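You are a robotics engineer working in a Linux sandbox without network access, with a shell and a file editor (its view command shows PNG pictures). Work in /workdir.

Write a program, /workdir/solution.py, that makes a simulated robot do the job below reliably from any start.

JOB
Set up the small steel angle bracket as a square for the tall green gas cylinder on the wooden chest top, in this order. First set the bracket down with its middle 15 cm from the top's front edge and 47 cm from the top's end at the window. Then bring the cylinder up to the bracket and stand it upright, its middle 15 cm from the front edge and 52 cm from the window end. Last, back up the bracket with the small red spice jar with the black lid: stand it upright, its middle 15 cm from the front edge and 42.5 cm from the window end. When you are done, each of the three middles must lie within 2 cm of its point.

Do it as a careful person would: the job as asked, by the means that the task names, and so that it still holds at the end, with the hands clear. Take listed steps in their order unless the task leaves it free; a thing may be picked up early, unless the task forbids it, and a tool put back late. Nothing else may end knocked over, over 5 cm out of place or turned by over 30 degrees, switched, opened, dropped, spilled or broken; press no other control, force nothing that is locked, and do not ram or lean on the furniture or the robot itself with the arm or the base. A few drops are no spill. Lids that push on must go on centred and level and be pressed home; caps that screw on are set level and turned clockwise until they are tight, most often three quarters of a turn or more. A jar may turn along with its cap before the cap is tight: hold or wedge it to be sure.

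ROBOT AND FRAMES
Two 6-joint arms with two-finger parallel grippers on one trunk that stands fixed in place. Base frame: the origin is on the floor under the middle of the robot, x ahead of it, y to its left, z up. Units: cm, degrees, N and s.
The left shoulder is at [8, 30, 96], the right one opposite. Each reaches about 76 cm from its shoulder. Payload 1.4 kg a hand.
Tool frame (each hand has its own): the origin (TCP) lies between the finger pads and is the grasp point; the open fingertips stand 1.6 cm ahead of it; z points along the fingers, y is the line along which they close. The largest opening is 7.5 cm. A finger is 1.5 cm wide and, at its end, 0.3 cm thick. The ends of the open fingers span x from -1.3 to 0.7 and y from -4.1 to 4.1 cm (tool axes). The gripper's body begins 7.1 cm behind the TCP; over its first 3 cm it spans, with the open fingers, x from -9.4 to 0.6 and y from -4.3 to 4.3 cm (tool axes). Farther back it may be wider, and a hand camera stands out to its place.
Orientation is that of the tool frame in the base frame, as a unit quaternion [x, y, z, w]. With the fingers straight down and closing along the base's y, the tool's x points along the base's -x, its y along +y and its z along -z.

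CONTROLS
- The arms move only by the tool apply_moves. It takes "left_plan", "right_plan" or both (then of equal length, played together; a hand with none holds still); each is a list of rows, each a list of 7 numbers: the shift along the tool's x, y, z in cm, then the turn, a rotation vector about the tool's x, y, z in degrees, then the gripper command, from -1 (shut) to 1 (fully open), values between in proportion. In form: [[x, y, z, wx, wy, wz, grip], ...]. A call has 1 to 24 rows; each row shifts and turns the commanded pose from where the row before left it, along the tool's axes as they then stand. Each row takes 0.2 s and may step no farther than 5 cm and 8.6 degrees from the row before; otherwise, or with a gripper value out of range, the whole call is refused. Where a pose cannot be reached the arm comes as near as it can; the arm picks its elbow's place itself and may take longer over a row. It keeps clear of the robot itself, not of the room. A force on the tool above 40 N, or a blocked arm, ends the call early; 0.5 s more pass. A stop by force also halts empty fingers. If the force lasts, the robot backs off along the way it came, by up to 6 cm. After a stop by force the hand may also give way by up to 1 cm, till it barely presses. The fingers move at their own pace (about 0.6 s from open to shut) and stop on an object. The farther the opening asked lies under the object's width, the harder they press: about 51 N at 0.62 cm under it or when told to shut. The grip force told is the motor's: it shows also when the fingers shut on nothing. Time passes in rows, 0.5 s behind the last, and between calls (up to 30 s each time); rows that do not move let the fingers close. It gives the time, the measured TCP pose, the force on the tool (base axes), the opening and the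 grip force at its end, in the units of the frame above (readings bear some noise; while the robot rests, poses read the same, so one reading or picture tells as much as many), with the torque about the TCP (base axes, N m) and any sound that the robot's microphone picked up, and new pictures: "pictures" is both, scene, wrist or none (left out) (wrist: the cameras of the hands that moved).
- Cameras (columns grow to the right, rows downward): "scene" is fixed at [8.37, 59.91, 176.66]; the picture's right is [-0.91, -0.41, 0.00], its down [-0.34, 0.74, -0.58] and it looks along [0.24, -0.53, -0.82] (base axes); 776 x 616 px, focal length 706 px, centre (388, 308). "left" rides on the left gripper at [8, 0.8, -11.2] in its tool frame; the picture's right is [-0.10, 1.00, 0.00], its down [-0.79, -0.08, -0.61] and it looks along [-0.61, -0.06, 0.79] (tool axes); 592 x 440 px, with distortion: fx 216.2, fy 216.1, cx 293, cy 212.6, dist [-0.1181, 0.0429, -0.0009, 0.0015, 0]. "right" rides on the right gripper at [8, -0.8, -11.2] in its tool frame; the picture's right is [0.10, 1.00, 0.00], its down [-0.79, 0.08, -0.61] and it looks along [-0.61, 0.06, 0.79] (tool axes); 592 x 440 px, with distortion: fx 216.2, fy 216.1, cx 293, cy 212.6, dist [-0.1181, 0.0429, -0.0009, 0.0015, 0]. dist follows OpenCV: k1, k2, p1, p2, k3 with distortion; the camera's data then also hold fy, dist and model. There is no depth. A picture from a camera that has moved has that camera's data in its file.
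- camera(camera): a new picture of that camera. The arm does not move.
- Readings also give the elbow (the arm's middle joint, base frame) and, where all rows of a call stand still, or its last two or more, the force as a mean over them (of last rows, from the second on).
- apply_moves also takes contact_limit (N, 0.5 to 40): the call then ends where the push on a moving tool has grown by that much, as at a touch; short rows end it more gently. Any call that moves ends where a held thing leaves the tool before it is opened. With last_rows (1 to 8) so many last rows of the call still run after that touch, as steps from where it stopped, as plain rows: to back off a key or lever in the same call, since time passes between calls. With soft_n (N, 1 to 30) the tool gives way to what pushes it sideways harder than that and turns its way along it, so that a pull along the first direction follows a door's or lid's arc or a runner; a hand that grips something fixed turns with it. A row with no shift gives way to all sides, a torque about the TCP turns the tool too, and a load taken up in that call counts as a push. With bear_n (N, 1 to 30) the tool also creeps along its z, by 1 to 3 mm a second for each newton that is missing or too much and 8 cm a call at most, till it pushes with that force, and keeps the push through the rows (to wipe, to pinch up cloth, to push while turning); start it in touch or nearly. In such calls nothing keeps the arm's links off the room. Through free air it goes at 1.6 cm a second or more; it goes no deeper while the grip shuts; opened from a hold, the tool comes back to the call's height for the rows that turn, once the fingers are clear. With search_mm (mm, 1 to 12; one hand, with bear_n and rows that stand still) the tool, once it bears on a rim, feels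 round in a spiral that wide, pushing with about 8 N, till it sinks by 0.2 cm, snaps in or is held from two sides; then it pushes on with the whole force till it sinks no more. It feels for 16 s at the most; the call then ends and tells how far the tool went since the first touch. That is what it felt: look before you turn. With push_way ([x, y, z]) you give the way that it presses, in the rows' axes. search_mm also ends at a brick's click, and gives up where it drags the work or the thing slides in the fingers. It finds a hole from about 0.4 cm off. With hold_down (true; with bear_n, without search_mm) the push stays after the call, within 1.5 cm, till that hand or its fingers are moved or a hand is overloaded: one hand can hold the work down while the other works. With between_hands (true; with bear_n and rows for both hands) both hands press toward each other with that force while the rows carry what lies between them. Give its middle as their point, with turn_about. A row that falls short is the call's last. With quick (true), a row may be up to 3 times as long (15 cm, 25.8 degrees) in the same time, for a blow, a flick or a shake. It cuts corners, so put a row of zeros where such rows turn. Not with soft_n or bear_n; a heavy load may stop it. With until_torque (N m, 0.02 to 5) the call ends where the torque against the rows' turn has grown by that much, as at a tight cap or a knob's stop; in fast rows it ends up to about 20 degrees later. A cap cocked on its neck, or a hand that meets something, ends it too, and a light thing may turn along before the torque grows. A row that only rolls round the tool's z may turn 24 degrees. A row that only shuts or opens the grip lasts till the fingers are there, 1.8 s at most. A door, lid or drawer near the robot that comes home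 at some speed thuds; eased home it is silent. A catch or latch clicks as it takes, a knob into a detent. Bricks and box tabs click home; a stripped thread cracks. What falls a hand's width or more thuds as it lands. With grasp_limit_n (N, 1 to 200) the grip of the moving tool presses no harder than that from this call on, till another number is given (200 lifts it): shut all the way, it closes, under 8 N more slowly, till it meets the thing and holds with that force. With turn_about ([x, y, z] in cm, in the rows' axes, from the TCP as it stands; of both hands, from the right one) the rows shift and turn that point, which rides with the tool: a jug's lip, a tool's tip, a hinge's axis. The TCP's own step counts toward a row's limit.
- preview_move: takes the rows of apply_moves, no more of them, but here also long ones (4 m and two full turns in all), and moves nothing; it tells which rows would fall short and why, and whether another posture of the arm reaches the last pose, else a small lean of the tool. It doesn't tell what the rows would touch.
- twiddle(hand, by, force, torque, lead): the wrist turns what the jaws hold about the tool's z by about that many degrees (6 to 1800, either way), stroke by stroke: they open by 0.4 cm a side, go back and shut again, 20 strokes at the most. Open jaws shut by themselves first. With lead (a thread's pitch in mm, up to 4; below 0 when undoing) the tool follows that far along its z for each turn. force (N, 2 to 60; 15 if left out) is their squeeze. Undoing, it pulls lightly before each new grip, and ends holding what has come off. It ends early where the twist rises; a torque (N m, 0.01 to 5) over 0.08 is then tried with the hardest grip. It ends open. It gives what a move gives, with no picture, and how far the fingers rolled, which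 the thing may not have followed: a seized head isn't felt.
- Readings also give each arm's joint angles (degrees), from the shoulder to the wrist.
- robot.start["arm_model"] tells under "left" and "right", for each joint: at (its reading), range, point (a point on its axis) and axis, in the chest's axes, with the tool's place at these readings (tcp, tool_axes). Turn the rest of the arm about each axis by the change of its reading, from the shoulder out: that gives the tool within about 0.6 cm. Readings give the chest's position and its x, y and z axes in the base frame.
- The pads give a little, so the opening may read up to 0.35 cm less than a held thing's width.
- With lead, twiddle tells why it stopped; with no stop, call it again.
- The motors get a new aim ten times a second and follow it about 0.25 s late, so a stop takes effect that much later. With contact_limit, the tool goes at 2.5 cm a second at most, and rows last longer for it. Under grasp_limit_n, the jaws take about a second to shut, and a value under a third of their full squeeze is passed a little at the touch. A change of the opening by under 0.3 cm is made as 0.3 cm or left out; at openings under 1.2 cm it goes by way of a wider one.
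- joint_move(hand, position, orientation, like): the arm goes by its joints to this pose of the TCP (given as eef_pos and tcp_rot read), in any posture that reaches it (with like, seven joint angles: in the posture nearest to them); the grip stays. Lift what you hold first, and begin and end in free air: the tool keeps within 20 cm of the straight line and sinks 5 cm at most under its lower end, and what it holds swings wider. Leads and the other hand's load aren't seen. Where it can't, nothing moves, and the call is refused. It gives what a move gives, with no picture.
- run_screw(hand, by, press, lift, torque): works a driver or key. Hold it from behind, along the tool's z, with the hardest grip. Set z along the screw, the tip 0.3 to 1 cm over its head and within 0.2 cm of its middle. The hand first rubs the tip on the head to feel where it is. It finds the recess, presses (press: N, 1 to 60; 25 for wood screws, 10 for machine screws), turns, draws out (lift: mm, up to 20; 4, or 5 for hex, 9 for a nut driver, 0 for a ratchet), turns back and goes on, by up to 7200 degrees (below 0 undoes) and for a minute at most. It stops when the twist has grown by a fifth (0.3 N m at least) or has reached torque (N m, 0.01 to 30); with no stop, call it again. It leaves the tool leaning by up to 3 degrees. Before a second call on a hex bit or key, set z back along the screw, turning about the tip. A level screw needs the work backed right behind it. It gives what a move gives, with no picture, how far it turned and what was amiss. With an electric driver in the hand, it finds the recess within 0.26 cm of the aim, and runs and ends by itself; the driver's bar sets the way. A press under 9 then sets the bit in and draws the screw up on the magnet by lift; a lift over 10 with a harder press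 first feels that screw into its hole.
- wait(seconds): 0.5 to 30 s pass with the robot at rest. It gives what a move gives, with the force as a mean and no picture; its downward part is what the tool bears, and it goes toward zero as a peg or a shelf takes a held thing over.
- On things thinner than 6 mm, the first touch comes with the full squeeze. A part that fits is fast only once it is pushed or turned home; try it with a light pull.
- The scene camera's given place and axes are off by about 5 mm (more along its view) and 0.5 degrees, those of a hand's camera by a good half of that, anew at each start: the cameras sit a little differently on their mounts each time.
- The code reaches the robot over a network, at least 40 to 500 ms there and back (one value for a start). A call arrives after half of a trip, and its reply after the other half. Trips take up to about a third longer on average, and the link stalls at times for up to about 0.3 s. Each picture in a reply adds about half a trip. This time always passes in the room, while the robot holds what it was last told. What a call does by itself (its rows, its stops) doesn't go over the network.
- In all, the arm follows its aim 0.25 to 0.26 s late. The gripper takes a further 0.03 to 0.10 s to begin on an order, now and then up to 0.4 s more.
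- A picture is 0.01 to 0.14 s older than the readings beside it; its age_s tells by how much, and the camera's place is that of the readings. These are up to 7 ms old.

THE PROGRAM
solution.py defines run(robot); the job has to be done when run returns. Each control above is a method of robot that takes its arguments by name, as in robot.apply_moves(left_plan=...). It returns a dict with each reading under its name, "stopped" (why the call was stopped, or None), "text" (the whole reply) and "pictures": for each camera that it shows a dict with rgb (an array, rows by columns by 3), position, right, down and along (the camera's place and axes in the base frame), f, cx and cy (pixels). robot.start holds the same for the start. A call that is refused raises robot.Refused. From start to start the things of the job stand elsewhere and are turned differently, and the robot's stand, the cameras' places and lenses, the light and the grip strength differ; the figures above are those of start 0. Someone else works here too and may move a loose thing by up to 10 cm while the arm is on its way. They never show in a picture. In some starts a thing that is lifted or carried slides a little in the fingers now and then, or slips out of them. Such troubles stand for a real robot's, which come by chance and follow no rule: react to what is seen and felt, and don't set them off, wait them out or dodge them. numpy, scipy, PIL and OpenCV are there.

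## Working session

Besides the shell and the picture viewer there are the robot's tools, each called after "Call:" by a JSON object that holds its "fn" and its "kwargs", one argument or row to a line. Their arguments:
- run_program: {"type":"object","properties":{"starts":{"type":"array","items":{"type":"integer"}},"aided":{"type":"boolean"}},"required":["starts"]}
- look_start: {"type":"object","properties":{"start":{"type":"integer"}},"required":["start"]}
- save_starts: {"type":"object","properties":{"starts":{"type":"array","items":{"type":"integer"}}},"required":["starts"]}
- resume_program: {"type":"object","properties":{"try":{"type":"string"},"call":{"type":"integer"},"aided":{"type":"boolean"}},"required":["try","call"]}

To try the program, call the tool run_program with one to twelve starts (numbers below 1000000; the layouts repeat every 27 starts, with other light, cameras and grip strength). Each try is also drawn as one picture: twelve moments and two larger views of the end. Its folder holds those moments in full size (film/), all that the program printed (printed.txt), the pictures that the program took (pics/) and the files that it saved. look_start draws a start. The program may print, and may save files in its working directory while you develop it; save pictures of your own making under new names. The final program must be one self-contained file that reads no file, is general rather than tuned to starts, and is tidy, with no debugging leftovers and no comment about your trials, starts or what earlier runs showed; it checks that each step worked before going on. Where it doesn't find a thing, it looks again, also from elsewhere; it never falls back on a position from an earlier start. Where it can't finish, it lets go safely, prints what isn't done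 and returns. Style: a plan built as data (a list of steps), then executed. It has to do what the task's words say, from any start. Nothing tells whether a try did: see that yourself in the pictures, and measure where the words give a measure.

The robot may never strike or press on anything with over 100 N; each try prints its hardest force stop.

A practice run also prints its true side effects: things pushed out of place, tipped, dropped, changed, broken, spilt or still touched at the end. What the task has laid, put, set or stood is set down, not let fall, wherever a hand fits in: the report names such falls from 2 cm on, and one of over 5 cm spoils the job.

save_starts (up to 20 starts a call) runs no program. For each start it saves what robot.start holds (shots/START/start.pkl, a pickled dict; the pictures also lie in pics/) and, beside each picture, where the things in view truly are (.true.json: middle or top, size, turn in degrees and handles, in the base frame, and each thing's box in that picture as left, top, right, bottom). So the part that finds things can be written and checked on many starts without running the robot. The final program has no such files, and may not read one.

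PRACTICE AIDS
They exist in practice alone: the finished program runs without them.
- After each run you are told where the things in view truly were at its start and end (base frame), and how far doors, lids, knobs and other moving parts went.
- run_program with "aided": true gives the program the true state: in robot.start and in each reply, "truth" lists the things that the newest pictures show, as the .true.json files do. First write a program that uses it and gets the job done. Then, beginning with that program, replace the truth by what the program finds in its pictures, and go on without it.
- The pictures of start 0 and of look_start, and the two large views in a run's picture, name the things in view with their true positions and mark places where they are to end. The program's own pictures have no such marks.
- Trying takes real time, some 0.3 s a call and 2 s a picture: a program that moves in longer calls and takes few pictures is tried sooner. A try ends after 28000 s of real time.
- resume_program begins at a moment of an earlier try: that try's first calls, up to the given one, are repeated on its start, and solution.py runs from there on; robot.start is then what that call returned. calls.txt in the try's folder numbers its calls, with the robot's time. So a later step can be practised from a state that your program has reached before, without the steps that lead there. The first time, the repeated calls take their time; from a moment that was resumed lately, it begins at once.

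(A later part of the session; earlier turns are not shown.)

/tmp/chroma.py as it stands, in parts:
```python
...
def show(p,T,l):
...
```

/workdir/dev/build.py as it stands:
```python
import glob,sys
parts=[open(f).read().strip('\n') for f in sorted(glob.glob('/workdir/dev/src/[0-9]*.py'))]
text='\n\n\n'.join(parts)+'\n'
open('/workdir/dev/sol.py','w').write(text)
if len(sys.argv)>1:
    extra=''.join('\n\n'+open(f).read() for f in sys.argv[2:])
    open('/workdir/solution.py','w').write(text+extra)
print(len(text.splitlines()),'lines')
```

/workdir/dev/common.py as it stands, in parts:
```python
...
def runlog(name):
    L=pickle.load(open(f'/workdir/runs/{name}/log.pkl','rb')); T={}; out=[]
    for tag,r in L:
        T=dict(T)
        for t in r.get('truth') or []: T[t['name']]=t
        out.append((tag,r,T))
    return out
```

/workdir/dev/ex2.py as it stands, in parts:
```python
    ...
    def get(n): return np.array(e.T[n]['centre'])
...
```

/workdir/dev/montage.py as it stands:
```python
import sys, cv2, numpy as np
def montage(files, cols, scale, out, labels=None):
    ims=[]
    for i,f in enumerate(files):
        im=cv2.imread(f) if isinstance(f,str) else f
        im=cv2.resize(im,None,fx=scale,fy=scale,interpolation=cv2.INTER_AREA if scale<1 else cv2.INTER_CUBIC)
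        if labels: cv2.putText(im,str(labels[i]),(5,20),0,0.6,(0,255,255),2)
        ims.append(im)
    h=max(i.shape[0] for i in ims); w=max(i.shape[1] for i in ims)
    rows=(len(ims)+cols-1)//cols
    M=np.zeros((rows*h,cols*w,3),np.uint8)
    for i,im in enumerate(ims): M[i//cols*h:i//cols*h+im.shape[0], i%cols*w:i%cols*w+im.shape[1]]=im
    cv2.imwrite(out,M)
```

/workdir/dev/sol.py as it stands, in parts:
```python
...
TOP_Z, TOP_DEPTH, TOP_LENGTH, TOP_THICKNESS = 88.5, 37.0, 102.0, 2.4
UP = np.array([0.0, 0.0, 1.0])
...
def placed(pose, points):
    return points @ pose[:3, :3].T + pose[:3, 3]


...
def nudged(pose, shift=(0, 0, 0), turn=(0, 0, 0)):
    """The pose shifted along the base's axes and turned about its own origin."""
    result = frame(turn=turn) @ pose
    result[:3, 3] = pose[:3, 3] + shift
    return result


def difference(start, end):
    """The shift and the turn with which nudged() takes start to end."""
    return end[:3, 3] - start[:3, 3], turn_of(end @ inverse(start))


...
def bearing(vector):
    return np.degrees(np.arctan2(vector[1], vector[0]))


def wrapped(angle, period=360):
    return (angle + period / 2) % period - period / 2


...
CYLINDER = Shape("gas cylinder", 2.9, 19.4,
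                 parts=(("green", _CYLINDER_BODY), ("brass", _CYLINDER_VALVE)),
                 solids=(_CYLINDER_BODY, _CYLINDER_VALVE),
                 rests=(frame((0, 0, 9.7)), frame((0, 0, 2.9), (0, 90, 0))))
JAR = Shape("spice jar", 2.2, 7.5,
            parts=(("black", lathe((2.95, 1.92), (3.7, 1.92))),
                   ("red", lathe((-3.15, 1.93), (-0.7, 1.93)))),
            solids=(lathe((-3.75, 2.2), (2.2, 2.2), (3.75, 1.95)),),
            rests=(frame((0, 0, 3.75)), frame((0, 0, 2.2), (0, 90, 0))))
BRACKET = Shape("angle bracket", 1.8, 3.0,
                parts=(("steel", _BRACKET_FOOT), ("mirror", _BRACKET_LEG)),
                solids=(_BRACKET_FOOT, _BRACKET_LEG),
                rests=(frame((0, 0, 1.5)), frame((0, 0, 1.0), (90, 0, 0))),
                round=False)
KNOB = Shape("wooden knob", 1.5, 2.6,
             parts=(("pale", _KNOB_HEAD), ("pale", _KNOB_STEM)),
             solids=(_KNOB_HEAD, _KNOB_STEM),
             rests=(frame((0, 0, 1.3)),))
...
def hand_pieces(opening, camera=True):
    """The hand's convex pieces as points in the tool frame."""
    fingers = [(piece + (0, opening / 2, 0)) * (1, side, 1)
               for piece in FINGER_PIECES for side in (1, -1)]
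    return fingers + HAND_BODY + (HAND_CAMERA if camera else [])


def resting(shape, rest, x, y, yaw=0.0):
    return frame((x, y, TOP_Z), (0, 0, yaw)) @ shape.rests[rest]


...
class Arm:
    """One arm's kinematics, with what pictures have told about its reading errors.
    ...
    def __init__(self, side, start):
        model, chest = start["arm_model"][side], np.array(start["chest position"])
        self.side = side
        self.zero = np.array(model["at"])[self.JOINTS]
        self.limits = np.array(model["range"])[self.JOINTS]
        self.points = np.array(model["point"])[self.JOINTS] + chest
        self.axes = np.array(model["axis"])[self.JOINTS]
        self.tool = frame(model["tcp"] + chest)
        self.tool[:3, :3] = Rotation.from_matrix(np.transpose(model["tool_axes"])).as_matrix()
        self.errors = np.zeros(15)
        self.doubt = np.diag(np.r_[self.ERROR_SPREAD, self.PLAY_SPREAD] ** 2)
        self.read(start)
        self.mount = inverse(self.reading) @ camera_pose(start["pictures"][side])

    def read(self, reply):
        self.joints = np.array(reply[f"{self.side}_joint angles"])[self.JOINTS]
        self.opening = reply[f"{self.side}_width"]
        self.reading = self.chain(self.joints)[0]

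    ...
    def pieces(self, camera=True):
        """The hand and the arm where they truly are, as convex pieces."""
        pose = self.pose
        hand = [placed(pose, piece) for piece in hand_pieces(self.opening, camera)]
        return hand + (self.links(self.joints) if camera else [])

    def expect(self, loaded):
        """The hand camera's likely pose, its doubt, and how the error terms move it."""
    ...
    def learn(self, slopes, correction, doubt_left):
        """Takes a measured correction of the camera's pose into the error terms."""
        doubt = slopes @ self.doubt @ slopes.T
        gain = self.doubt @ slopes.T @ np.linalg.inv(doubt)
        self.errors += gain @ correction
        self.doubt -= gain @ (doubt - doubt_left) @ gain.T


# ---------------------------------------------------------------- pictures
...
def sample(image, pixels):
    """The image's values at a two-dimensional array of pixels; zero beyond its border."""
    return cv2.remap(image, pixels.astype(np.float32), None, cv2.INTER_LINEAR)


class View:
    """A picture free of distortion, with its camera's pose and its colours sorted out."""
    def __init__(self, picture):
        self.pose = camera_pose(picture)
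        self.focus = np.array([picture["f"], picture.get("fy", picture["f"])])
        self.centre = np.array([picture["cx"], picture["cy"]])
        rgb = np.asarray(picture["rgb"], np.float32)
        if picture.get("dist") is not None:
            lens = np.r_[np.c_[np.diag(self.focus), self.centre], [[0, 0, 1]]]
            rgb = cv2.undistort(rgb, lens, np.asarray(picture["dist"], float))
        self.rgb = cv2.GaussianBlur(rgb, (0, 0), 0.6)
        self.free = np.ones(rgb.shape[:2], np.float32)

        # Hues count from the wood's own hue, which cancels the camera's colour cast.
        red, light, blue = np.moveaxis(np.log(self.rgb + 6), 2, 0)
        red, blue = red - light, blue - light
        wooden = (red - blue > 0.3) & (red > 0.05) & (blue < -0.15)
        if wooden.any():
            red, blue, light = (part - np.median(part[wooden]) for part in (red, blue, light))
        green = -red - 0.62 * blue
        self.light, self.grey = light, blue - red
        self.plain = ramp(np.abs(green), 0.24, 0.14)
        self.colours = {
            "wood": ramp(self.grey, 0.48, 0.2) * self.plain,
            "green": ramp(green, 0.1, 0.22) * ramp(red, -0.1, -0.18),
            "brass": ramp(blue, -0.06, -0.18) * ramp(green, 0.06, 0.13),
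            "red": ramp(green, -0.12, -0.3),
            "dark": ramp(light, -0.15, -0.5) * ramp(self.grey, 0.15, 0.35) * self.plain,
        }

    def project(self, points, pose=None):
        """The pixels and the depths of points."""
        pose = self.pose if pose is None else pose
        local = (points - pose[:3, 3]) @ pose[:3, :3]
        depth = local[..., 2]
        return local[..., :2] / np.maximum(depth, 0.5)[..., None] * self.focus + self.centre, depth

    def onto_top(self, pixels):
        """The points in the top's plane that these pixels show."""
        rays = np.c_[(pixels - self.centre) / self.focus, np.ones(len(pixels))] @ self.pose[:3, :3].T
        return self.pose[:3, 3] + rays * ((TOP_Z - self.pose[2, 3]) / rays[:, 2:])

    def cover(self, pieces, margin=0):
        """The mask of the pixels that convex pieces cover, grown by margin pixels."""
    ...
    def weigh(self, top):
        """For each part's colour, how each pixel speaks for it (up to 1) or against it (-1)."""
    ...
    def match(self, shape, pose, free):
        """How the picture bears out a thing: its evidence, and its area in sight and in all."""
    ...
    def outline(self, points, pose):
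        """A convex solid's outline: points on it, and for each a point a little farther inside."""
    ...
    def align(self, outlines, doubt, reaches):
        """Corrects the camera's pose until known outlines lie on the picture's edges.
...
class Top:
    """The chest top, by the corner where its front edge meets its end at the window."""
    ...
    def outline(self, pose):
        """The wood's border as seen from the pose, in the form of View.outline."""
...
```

View /tmp/m1.png

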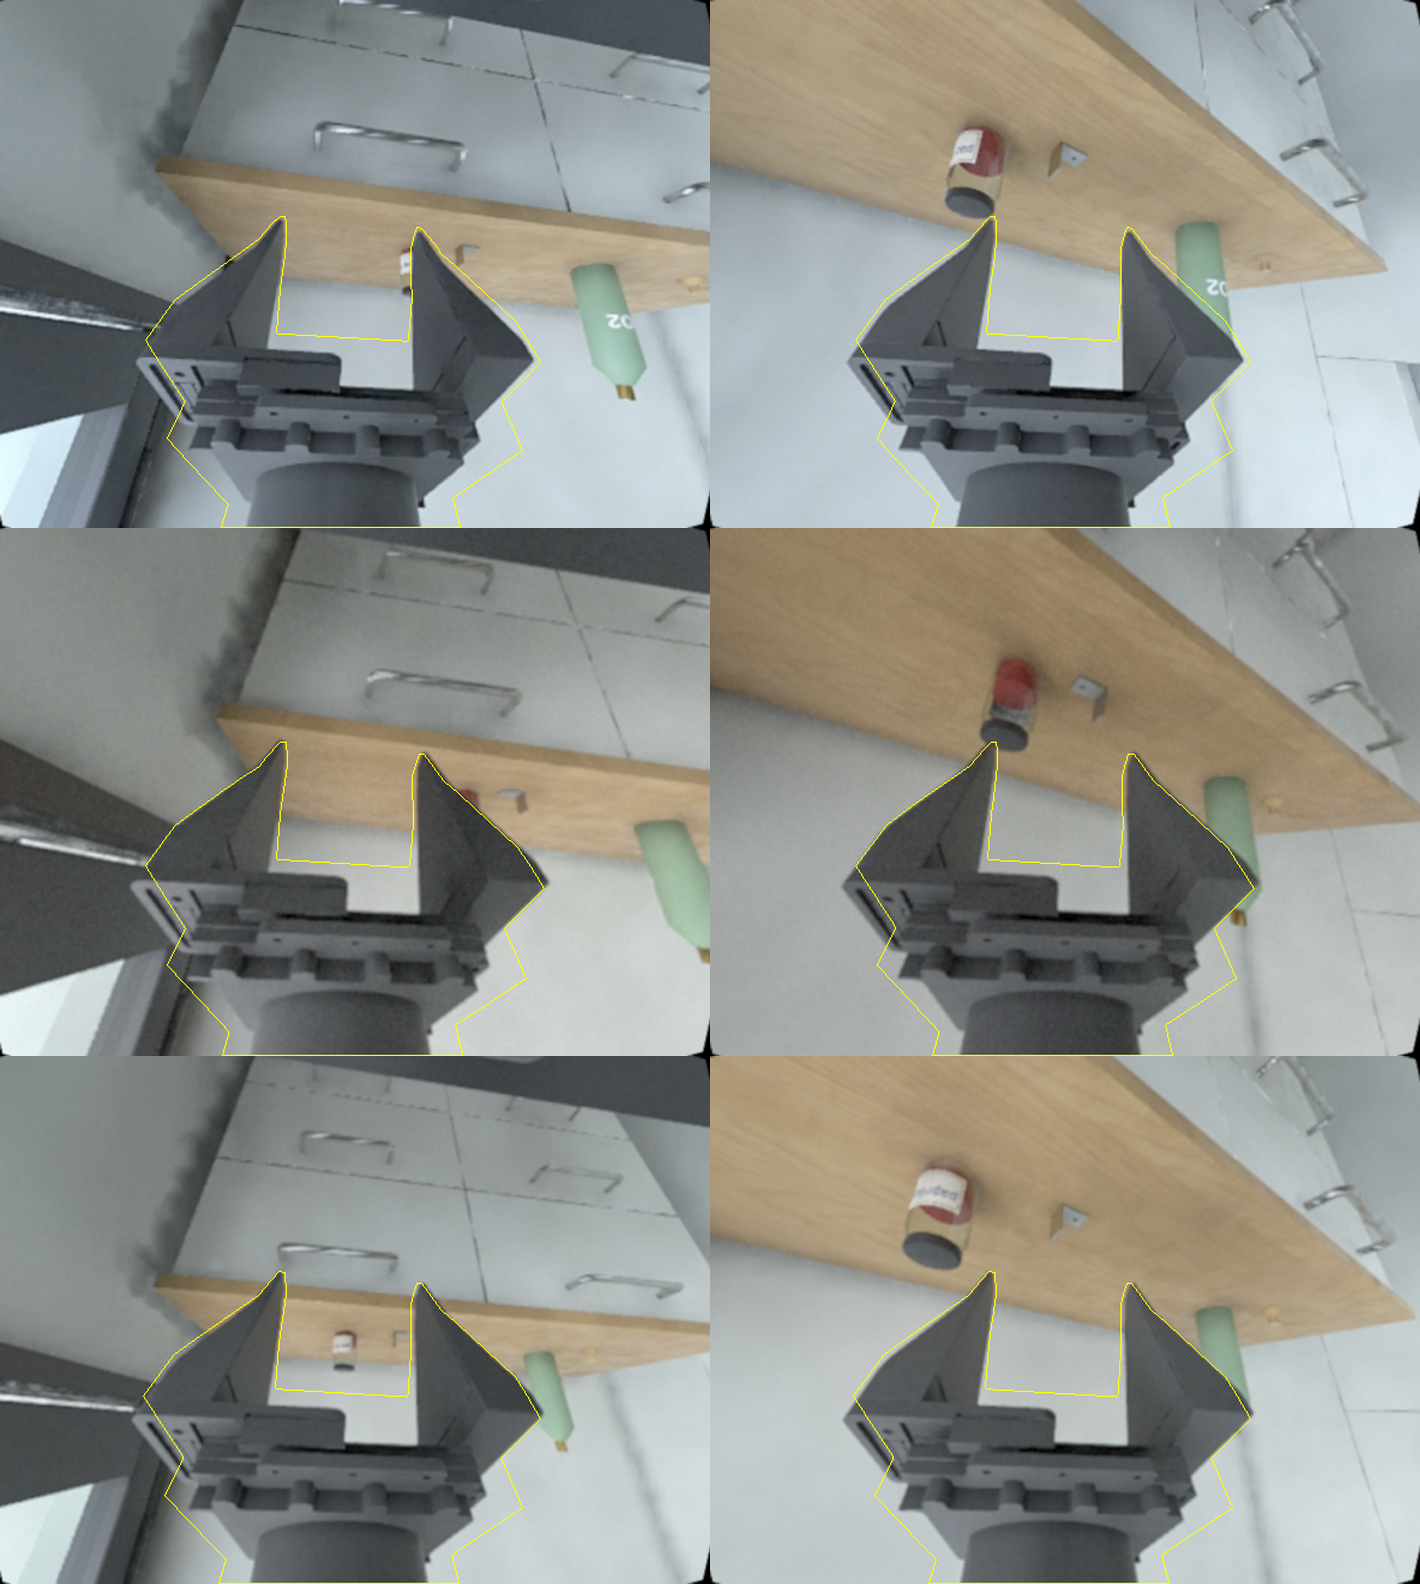

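```bash
cd /workdir/dev; python - <<'EOF'
import re
s=open('src/3_view.py').read()
s=s.replace('''        rgb = np.asarray(picture["rgb"], np.float32)
        if picture.get("dist") is not None:
            lens = np.r_[np.c_[np.diag(self.focus), self.centre], [[0, 0, 1]]]
            rgb = cv2.undistort(rgb, lens, np.asarray(picture["dist"], float))
        self.rgb = cv2.GaussianBlur(rgb, (0, 0), 0.6)
        self.free = np.ones(rgb.shape[:2], np.float32)
''','''        rgb = np.asarray(picture["rgb"], np.float32)
        self.free = np.ones(rgb.shape[:2], np.float32)
        if picture.get("dist") is not None:
            lens = np.r_[np.c_[np.diag(self.focus), self.centre], [[0, 0, 1]]]
            rgb, self.free = (cv2.undistort(image, lens, np.asarray(picture["dist"], float))
                              for image in (rgb, self.free))
        self.rgb = cv2.GaussianBlur(rgb, (0, 0), 0.6)
''')
s=s.replace('''    def onto_top(self, pixels):
        """The points in the top's plane that these pixels show."""
        rays = np.c_[(pixels - self.centre) / self.focus, np.ones(len(pixels))] @ self.pose[:3, :3].T
        return self.pose[:3, 3] + rays * ((TOP_Z - self.pose[2, 3]) / rays[:, 2:])
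''','''    def at(self, image, points):
        """What an image of this view holds at a two-dimensional array of points."""
        pixels, depth = self.project(points)
        return sample(image, pixels) * (depth > 2)
''')
open('src/3_view.py','w').write(s)
EOF
cat > src/4_sight.py <<'EOF'
def level_grid(xs, ys, spacing):
    """Points in the top's plane, as rows along x and columns along y."""
    x, y = np.meshgrid(np.arange(*xs, spacing), np.arange(*ys, spacing), indexing="ij")
    return np.stack([x, y, np.full_like(x, TOP_Z)], 2)


def peaks(heat, count, apart):
    """The indices of the highest positive spots of a map."""
    tops = np.argwhere((heat == cv2.dilate(heat, np.ones((apart, apart)))) & (heat > 0))
    return sorted(map(tuple, tops), key=lambda spot: -heat[spot])[:count]


@dataclass
class Sighting:
    """A pose of a thing with the pixels that bear it out, and those in sight of it."""
    pose: np.ndarray
    evidence: float
    area: float
    share: float

    @property
    def good(self):
        return self.evidence > max(12, 0.25 * self.area) and self.share > 0.25

    @property
    def refuted(self):
        return self.evidence < -max(12, 0.35 * self.area) and self.share > 0.4


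class Sight:
    """What the cameras have told of the top, the things on it and the arms.

    All places count in the frame of the scene camera as fitted to the top's edges.
    """

    SCENE_DOUBT = np.diag(np.array([1.0, 1.0, 1.0, 1.0, 1.0, 1.0]) ** 2)
    MOUNT_DOUBT = np.diag(np.array([0.3, 0.3, 0.15, 0.3, 0.3, 0.3]) ** 2)

    def __init__(self, arms):
        self.arms = arms
        self.top = self.scene_pose = None
        self.poses = {}     # the last known pose of each thing
        self.seen = set()   # the things that the latest look has borne out

    def open_view(self, name, picture):
        """A view in which the robot is masked."""
        view = View(picture)
        if name in self.arms:
            view.pose = self.arms[name].pose @ self.arms[name].mount
        elif self.scene_pose is not None:
            view.pose = self.scene_pose
        for side, arm in self.arms.items():
            margin = 3 if side == name else 2 if arm.measured else 12
            view.free *= 1 - view.cover(arm.pieces(camera=side != name), margin)
        return view

    def find_top(self, picture):
        """Finds the top and fits the scene camera to it; tells whether that worked."""
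        view, spacing = self.open_view("scene", picture), 0.25
        grid = level_grid((10, 110), (-90, 90), spacing)
        wood = view.at((2 * view.colours["wood"] - 1) * view.free, grid)
        slab = np.ones((round(TOP_DEPTH / spacing), round(TOP_LENGTH / spacing)), np.float32)
        for spot in peaks(cv2.matchTemplate(wood, slab, cv2.TM_CCORR), 1, 3):
            top = Top(grid[spot])
            fitting = view.align(lambda pose: [("wood", top.outline(pose))],
                                 self.SCENE_DOUBT, (25, 12, 6, 4, 3))[2]
            if fitting >= 50:
                self.top, self.scene_pose = top, view.pose
        return self.top is not None

    def fit_mount(self, side, picture):
        """Corrects the hand camera's place on the hand by the fingers that it sees."""
        arm, view = self.arms[side], View(picture)
        view.pose = arm.mount
        fingers = hand_pieces(arm.opening)[:4]
        fitting = view.align(lambda pose: [("dark", view.outline(piece, pose)) for piece in fingers],
                             self.MOUNT_DOUBT, (8, 5, 3))[2]
        if fitting >= 25:
            arm.mount = view.pose

    def fit_arm(self, side, picture, held):
        """Measures where a hand truly is from the top's edges and the things on it."""
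        arm = self.arms[side]
        view = self.open_view(side, picture)
        view.pose, doubt, slopes = arm.expect(loaded=held is CYLINDER)
        if held:
            view.free *= 1 - view.cover([placed(self.poses[held], s) for s in held.solids], 6)
        marks = [("dark" if colour == "black" else colour, placed(self.poses[shape], points))
                 for shape in self.seen & {CYLINDER, JAR} - {held} for colour, points in shape.parts]

        def outlines(pose):
            return [("wood", self.top.outline(pose)),
                    *((colour, view.outline(points, pose)) for colour, points in marks)]

        reaches = (20, 10, 5, 3) if arm.measured else (40, 25, 12, 6, 4, 3)
        correction, doubt_left, fitting = view.align(outlines, doubt, reaches)
        if fitting >= 20:
            arm.learn(slopes, correction, doubt_left)
        return view

    def look(self, pictures, holder=None, held=None):
        """Takes in a scene picture and hand pictures of one moment."""
        scene = self.open_view("scene", pictures["scene"])
        scene.weigh(self.top)
        self.seen = set()
        for shape in (CYLINDER, JAR):
            if shape is not held:
                self.locate(shape, [scene])
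        views = [self.fit_arm(side, pictures[side], held if side == holder else None)
                 for side in self.arms if side in pictures]
        views.append(self.open_view("scene", pictures["scene"]))
        for view in views:
            view.weigh(self.top)
        self.seen = set()
        for shape in (CYLINDER, JAR, BRACKET, KNOB):
            if shape is not held:
                self.locate(shape, views)
        return views

    def unhidden(self, view, shape, pose):
        """The pixels of a view in which neither the robot nor another thing hides this one."""
        def distance(place):
            return np.linalg.norm(place[:2, 3] - view.pose[:2, 3])

        nearer = [placed(other_pose, solid) for other, other_pose in self.poses.items()
                  for solid in other.solids
                  if other is not shape and (pose is None or distance(other_pose) < distance(pose))]
        return view.free * (1 - view.cover(nearer, 1))

    def fit(self, shape, views, pose_of, steps=()):
        """The best Sighting among the poses pose_of(*values), with values starting at zero."""
        start = np.zeros(len(steps))
        frees = [self.unhidden(view, shape, pose_of(*start)) for view in views]

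        def matches(values):
            pose = pose_of(*values)
            return np.array([view.match(shape, pose, free) for view, free in zip(views, frees)])

        if steps:
            options = dict(initial_simplex=np.r_[[start], np.eye(len(steps))], xatol=0.05, fatol=1)
            start = minimize(lambda units: -matches(units * steps)[:, 0].sum(), start,
                             method="Nelder-Mead", options=options).x * steps
        evidence, area, whole = matches(start).T
        return Sighting(pose_of(*start), evidence.sum(), area.sum(), (area / (whole + 1)).max())

    def fit_resting(self, shape, views, pose):
        """The best Sighting of a thing on the top near the pose."""
        if shape.round:
            return self.fit(shape, views, lambda x, y: nudged(pose, (x, y, 0)), (0.4, 0.4))
        return self.fit(shape, views, lambda x, y, yaw: nudged(pose, (x, y, 0), (0, 0, yaw)),
                        (0.3, 0.3, 15))

    def search(self, shape, views):
        """Sightings of a thing at the likeliest spots of the whole top."""
        x, y, _ = self.top.corner
        grid, heat = level_grid((x, x + TOP_DEPTH), (y, y + TOP_LENGTH), 0.25), 0
        for view, (colour, points) in itertools.product(views, shape.parts):
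            image = view.evidence[colour] * self.unhidden(view, shape, None)
            height = points[:, 2].mean() + shape.height / 2
            size = int(4 * np.ptp(points[:, 1]))
            heat = heat + cv2.blur(view.at(image + 0.6 * np.abs(image), grid + UP * height), (size, size))
        yaws = (0,) if shape.round else range(0, 360, 45)
        poses = [resting(shape, 0, *grid[spot][:2], yaw) for spot in peaks(heat, 3, 17) for yaw in yaws]
        return [self.fit_resting(shape, views, pose) for pose in poses]

    def locate(self, shape, views):
        """Finds a thing where it was, or else anywhere on the top."""
        last = self.poses.get(shape)
        sightings = [] if last is None else [self.fit_resting(shape, views, last)]
        if not any(sighting.good for sighting in sightings):
            sightings = [sighting for sighting in self.search(shape, views) if sighting.good]
        if sightings:
            self.poses[shape] = max(sightings, key=lambda sighting: sighting.evidence).pose
            self.seen.add(shape)
        elif last is not None and self.fit(shape, views, lambda: last).refuted:
            del self.poses[shape]
EOF
python - <<'EOF'
s=open('/workdir/dev/src/2_arm.py').read()
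s=s.replace('''        self.errors = np.zeros(15)
''','''        self.errors, self.measured = np.zeros(15), False
''')
s=s.replace('''        self.doubt -= gain @ (doubt - doubt_left) @ gain.T
''','''        self.doubt -= gain @ (doubt - doubt_left) @ gain.T
        self.measured = True
''')
open('/workdir/dev/src/2_arm.py','w').write(s)
EOF
python build.py
cat > t2.py <<'EOF'
import sys,time
from common import runlog
from sol import *
np.set_printoptions(precision=2,suppress=True,linewidth=200)
NAMES={CYLINDER:'soda gas cylinder',JAR:'paprika jar',BRACKET:'angle bracket',KNOB:'spare wooden knob'}
for n in sys.argv[1:]:
    L=runlog(n); arms={s:Arm(s,L[0][1]) for s in ('left','right')}; S=Sight(arms)
    for i,(tag,r,T) in enumerate(L):
        if i<2 or 'scene' not in r.get('pictures',{}): continue
        for a in arms.values(): a.read(r)
        P=r['pictures']; t0=time.time()
        if S.top is None:
            ok=S.find_top(P['scene']); cx,cy,_=T['canning chest top']['top']
            off=S.top.corner-[cx-17,cy-51,88.5]; print(n,'top',ok,off)
            for s in arms:
                m=arms[s].mount; S.fit_mount(s,P[s]); print('  mount',s,*difference(m,arms[s].mount))
        S.look(P); out=''
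        for sh,nm in NAMES.items():
            if sh in S.poses:
                e=S.poses[sh][:2,3]-off[:2]-T[nm]['centre'][:2]
                out+=f" {nm.split()[-1][:4]}{' ' if sh in S.seen else '?'}{e[0]:5.2f},{e[1]:5.2f}"
                if sh is BRACKET: out+=f" yaw{wrapped(bearing(S.poses[sh][:3,0])-T[nm]['yaw']):5.0f}"
            else: out+=f" {nm.split()[-1][:4]} LOST       "
        print(f'  {i:2d} {tag:12s}',out,f'{time.time()-t0:.1f}s')
EOF
python t2.py 004_start0 004_start2 004_start9 004_start14
```

```text
679 lines
004_start0 top True [-1.   0.5  0. ]
  mount left [0.2  0.31 0.28] [-0.09 -0.05 -0.05]
  mount right [0.16 0.08 0.36] [ 0.07  0.06 -0.07]
   2 park          cyli -0.02,-0.08 jar  0.03,-0.35 brac  0.02,-0.20 yaw   -2 knob LOST        1.2s
   5 br25_35_12    cyli -0.02,-0.08 jar  0.09,-0.37 brac  0.07,-0.22 yaw   -1 knob LOST        0.2s
   6 br-10_35_9    cyli -0.01,-0.09 jar  0.18,-0.24 brac  0.19,-0.19 yaw   -2 knob LOST        0.3s
   7 br50_30_9     cyli -0.02,-0.08 jar  0.07,-0.45 brac  0.05,-0.32 yaw   -1 knob LOST        0.2s
   8 goal          cyli -0.02,-0.08 jar 16.72,-15.30 brac  0.09,-0.26 yaw   -0 knob LOST        0.2s
  10 jar           cyli -0.02,-0.08 jar  0.08,-0.36 brac  0.11,-0.20 yaw    0 knob LOST        0.2s
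  12 cyl60_12      cyli -0.02,-0.08 jar  0.04,-0.34 brac  0.04,-0.31 yaw   -2 knob LOST        0.2s
  13 cyl65_8       cyli  0.11,-0.19 jar  0.04,-0.38 brac  0.34,-0.43 yaw  -44 knob LOST        0.7s
  14 park2         cyli  0.01,-0.12 jar -0.00,-0.29 brac  0.01,-0.17 yaw   -4 knob LOST        0.3s
004_start2 top True [ 0.25 -0.25  0.  ]
  mount left [0.19 0.14 0.24] [ 0.03 -0.04 -0.08]
  mount right [ 0.12  0.04 -0.06] [-0.08 -0.26  0.04]
   2 park          cyli  0.01, 0.31 jar  0.03, 0.05 brac -0.02, 0.17 yaw   -2 knob LOST        1.1s
   5 br25_35_12    cyli  0.02, 0.33 jar  0.03, 0.07 brac  0.09, 0.12 yaw    2 knob LOST        0.2s
   6 br-10_35_9    cyli -0.01, 0.33 jar  0.03,-0.00 brac? 0.09, 0.12 yaw    2 knob -0.14, 0.12 0.7s
   7 br50_30_9     cyli -0.01, 0.33 jar -0.01,-0.00 brac  0.06, 0.03 yaw    1 knob -0.15, 0.14 0.2s
   8 goal          cyli -0.02, 0.32 jar?-0.01, 0.06 brac? 0.06, 0.03 yaw    1 knob?-0.15, 0.14 0.7s
  10 jar           cyli  0.02, 0.33 jar  0.05, 0.07 brac  0.11, 0.16 yaw    1 knob?-0.15, 0.14 0.2s
  12 cyl60_12      cyli -0.03, 0.31 jar  0.01, 0.05 brac -0.04, 0.16 yaw   -4 knob?-0.15, 0.14 0.2s
  13 cyl65_8       cyli -0.02, 0.32 jar -0.02, 0.04 brac  0.02, 0.14 yaw    1 knob?-0.15, 0.14 0.2s
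  14 park2         cyli  0.00, 0.30 jar  0.02, 0.04 brac  0.03, 0.14 yaw    1 knob?-0.15, 0.14 0.3s
004_start9 top True [ 0.75 -1.75  0.  ]
  mount left [-0.06 -0.1   0.36] [-0.04 -0.05  0.05]
  mount right [-0.14 -0.06  0.26] [ 0.08 -0.06 -0.01]
   2 park          cyli -0.06, 0.04 jar  0.06,-0.21 brac  0.05,-0.09 yaw    5 knob LOST        1.0s
   5 br25_35_12    cyli -0.02, 0.01 jar  0.36,-0.16 brac  0.05,-0.14 yaw    2 knob LOST        0.2s
   6 br-10_35_9    cyli -0.03, 0.05 jar  0.17,-0.31 brac  0.08,-0.12 yaw    2 knob  3.05,-51.62 0.3s
   7 br50_30_9     cyli -0.02, 0.02 jar  0.15,-0.23 brac  0.09,-0.19 yaw    2 knob LOST        0.2s
   8 goal          cyli -0.02, 0.03 jar -0.02,-0.39 brac -0.03,-0.01 yaw   -1 knob LOST        0.2s
  10 jar           cyli -0.00, 0.00 jar  0.09,-0.26 brac  0.08,-0.13 yaw    5 knob LOST        0.2s
  12 cyl60_12      cyli -0.02,-0.02 jar -0.02,-0.26 brac  0.02,-0.08 yaw    6 knob LOST        0.2s
  13 cyl65_8       cyli -0.02,-0.01 jar  0.02,-0.25 brac? 0.02,-0.08 yaw    6 knob LOST        0.8s
  14 park2         cyli -0.03, 0.00 jar  0.02,-0.24 brac  0.02,-0.07 yaw    4 knob LOST        0.3s
004_start14 top True [0.5 3.5 0. ]
  mount left [0.33 0.14 0.25] [-0.02 -0.04 -0.04]
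  mount right [-0.06  0.55  0.21] [ 0.09 -0.05 -0.21]
   2 park          cyli  0.04,-0.20 jar  0.03,-0.26 brac  0.09,-0.26 yaw   -2 knob LOST        1.1s
   5 br25_35_12    cyli  0.01,-0.19 jar  0.07,-0.41 brac  0.06,-0.26 yaw    0 knob LOST        0.3s
   6 br-10_35_9    cyli -0.00,-0.17 jar 10.23,-2.49 brac  0.08,-0.28 yaw    0 knob LOST        0.2s
   7 br50_30_9     cyli  0.03,-0.19 jar  0.11,-0.59 brac  0.05,-0.42 yaw    1 knob LOST        0.3s
   8 goal          cyli  0.01,-0.17 jar? 0.11,-0.59 brac  0.07,-0.25 yaw   -1 knob LOST        0.3s
  10 jar           cyli  0.02,-0.16 jar  0.02,-0.31 brac  0.06,-0.17 yaw   -2 knob LOST        0.2s
  12 cyl60_12      cyli  0.04,-0.23 jar -0.02,-0.27 brac  0.06,-0.27 yaw   -1 knob  8.06,-56.13 0.2s
  13 cyl65_8       cyli -0.00,-0.26 jar  0.02,-0.26 brac  0.07,-0.27 yaw   -0 knob -3.38, 0.03 0.3s
  14 park2         cyli  0.05,-0.20 jar  0.01,-0.26 brac  0.03,-0.21 yaw   -3 knob LOST        0.3s
```

```bash
cd /workdir/dev; cat > t3.py <<'EOF'
import sys,time
from common import runlog
from montage import montage
from sol import *
ims=[]
for n in (0,2,9,14,17,24,34,38):
    L=runlog(f'004_start{n}'); arms={s:Arm(s,L[0][1]) for s in ('left','right')}; S=Sight(arms)
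    tag,r,T=L[2]
    for a in arms.values(): a.read(r)
    P=r['pictures']; S.find_top(P['scene']); cx,cy,_=T['canning chest top']['top']; off=S.top.corner-[cx-17,cy-51,88.5]
    for s in arms: S.fit_mount(s,P[s])
    views=S.look(P)
    k=np.array(T['spare wooden knob']['centre'])+off
    for v in (views[2],views[0]):
        u=v.project(k)[0].astype(int)
        def crop(im): return cv2.getRectSubPix(im,(56,56),tuple(map(float,u)))
        ims.append(crop(np.clip(v.rgb,0,255).astype(np.uint8)[...,::-1].copy()))
        ims.append(crop(cv2.cvtColor(((v.evidence['pale']+1)*127).astype(np.uint8),cv2.COLOR_GRAY2BGR)))
montage(ims,8,3,'/tmp/m1.png')
EOF
python t3.py
```

```text
(no output)
```

View /tmp/m1.png

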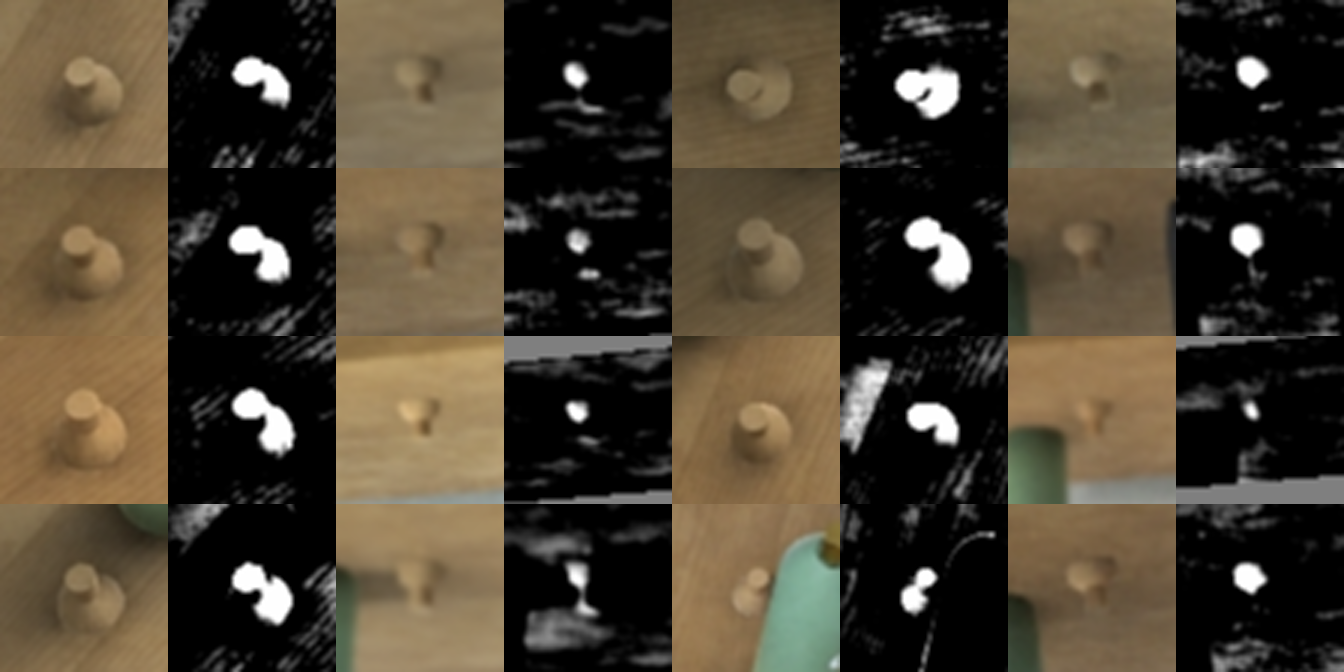

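```bash
cd /workdir/dev; cat > t4.py <<'EOF'
import sys,time
from common import runlog
from montage import montage
from sol import *
np.set_printoptions(precision=2,suppress=True,linewidth=200)
ims=[]
for n,i in ((0,8),(14,6)):
    L=runlog(f'004_start{n}'); arms={s:Arm(s,L[0][1]) for s in ('left','right')}; S=Sight(arms)
    tag,r,T=L[2]
    for a in arms.values(): a.read(r)
    P=r['pictures']; S.find_top(P['scene']); cx,cy,_=T['canning chest top']['top']; off=S.top.corner-[cx-17,cy-51,88.5]
    for s in arms: S.fit_mount(s,P[s])
    S.look(P)
    r=L[i][1]
    for a in arms.values(): a.read(r)
    old=S.poses[JAR]
    views=S.look(r['pictures'])
    for p in (old,S.poses[JAR]):
        print([v.match(JAR,p,S.unhidden(v,JAR,p)) for v in views])
    for v in views:
        im=np.clip(v.rgb,0,255).astype(np.uint8)[...,::-1].copy()
        im=(255*(im/255.)**0.7).astype(np.uint8)
        cs,_=cv2.findContours((v.free>0.5).astype(np.uint8),cv2.RETR_LIST,cv2.CHAIN_APPROX_NONE); cv2.drawContours(im,cs,-1,(0,255,255),1)
        for sh,p in S.poses.items():
            for c,pts in sh.parts:
                cs,_=cv2.findContours(v.cover([placed(p,pts)]).astype(np.uint8),cv2.RETR_LIST,cv2.CHAIN_APPROX_NONE); cv2.drawContours(im,cs,-1,(255,0,255),1)
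        ims.append(im)
montage(ims,2,1,'/tmp/m1.png')
EOF
python t4.py
```

```text
[array([  68.82, 7552.69, 7553.78]), array([244.53, 338.9 , 874.5 ])]
[array([0., 0., 0.]), array([183. , 280.5, 716.6])]
[array([1088.68, 1560.9 , 1668.98]), array([   0.  ,    0.  , 1189.55])]
[array([-71.49, 136.38, 748.99]), array([ 339.26,  490.43, 1071.98])]
```

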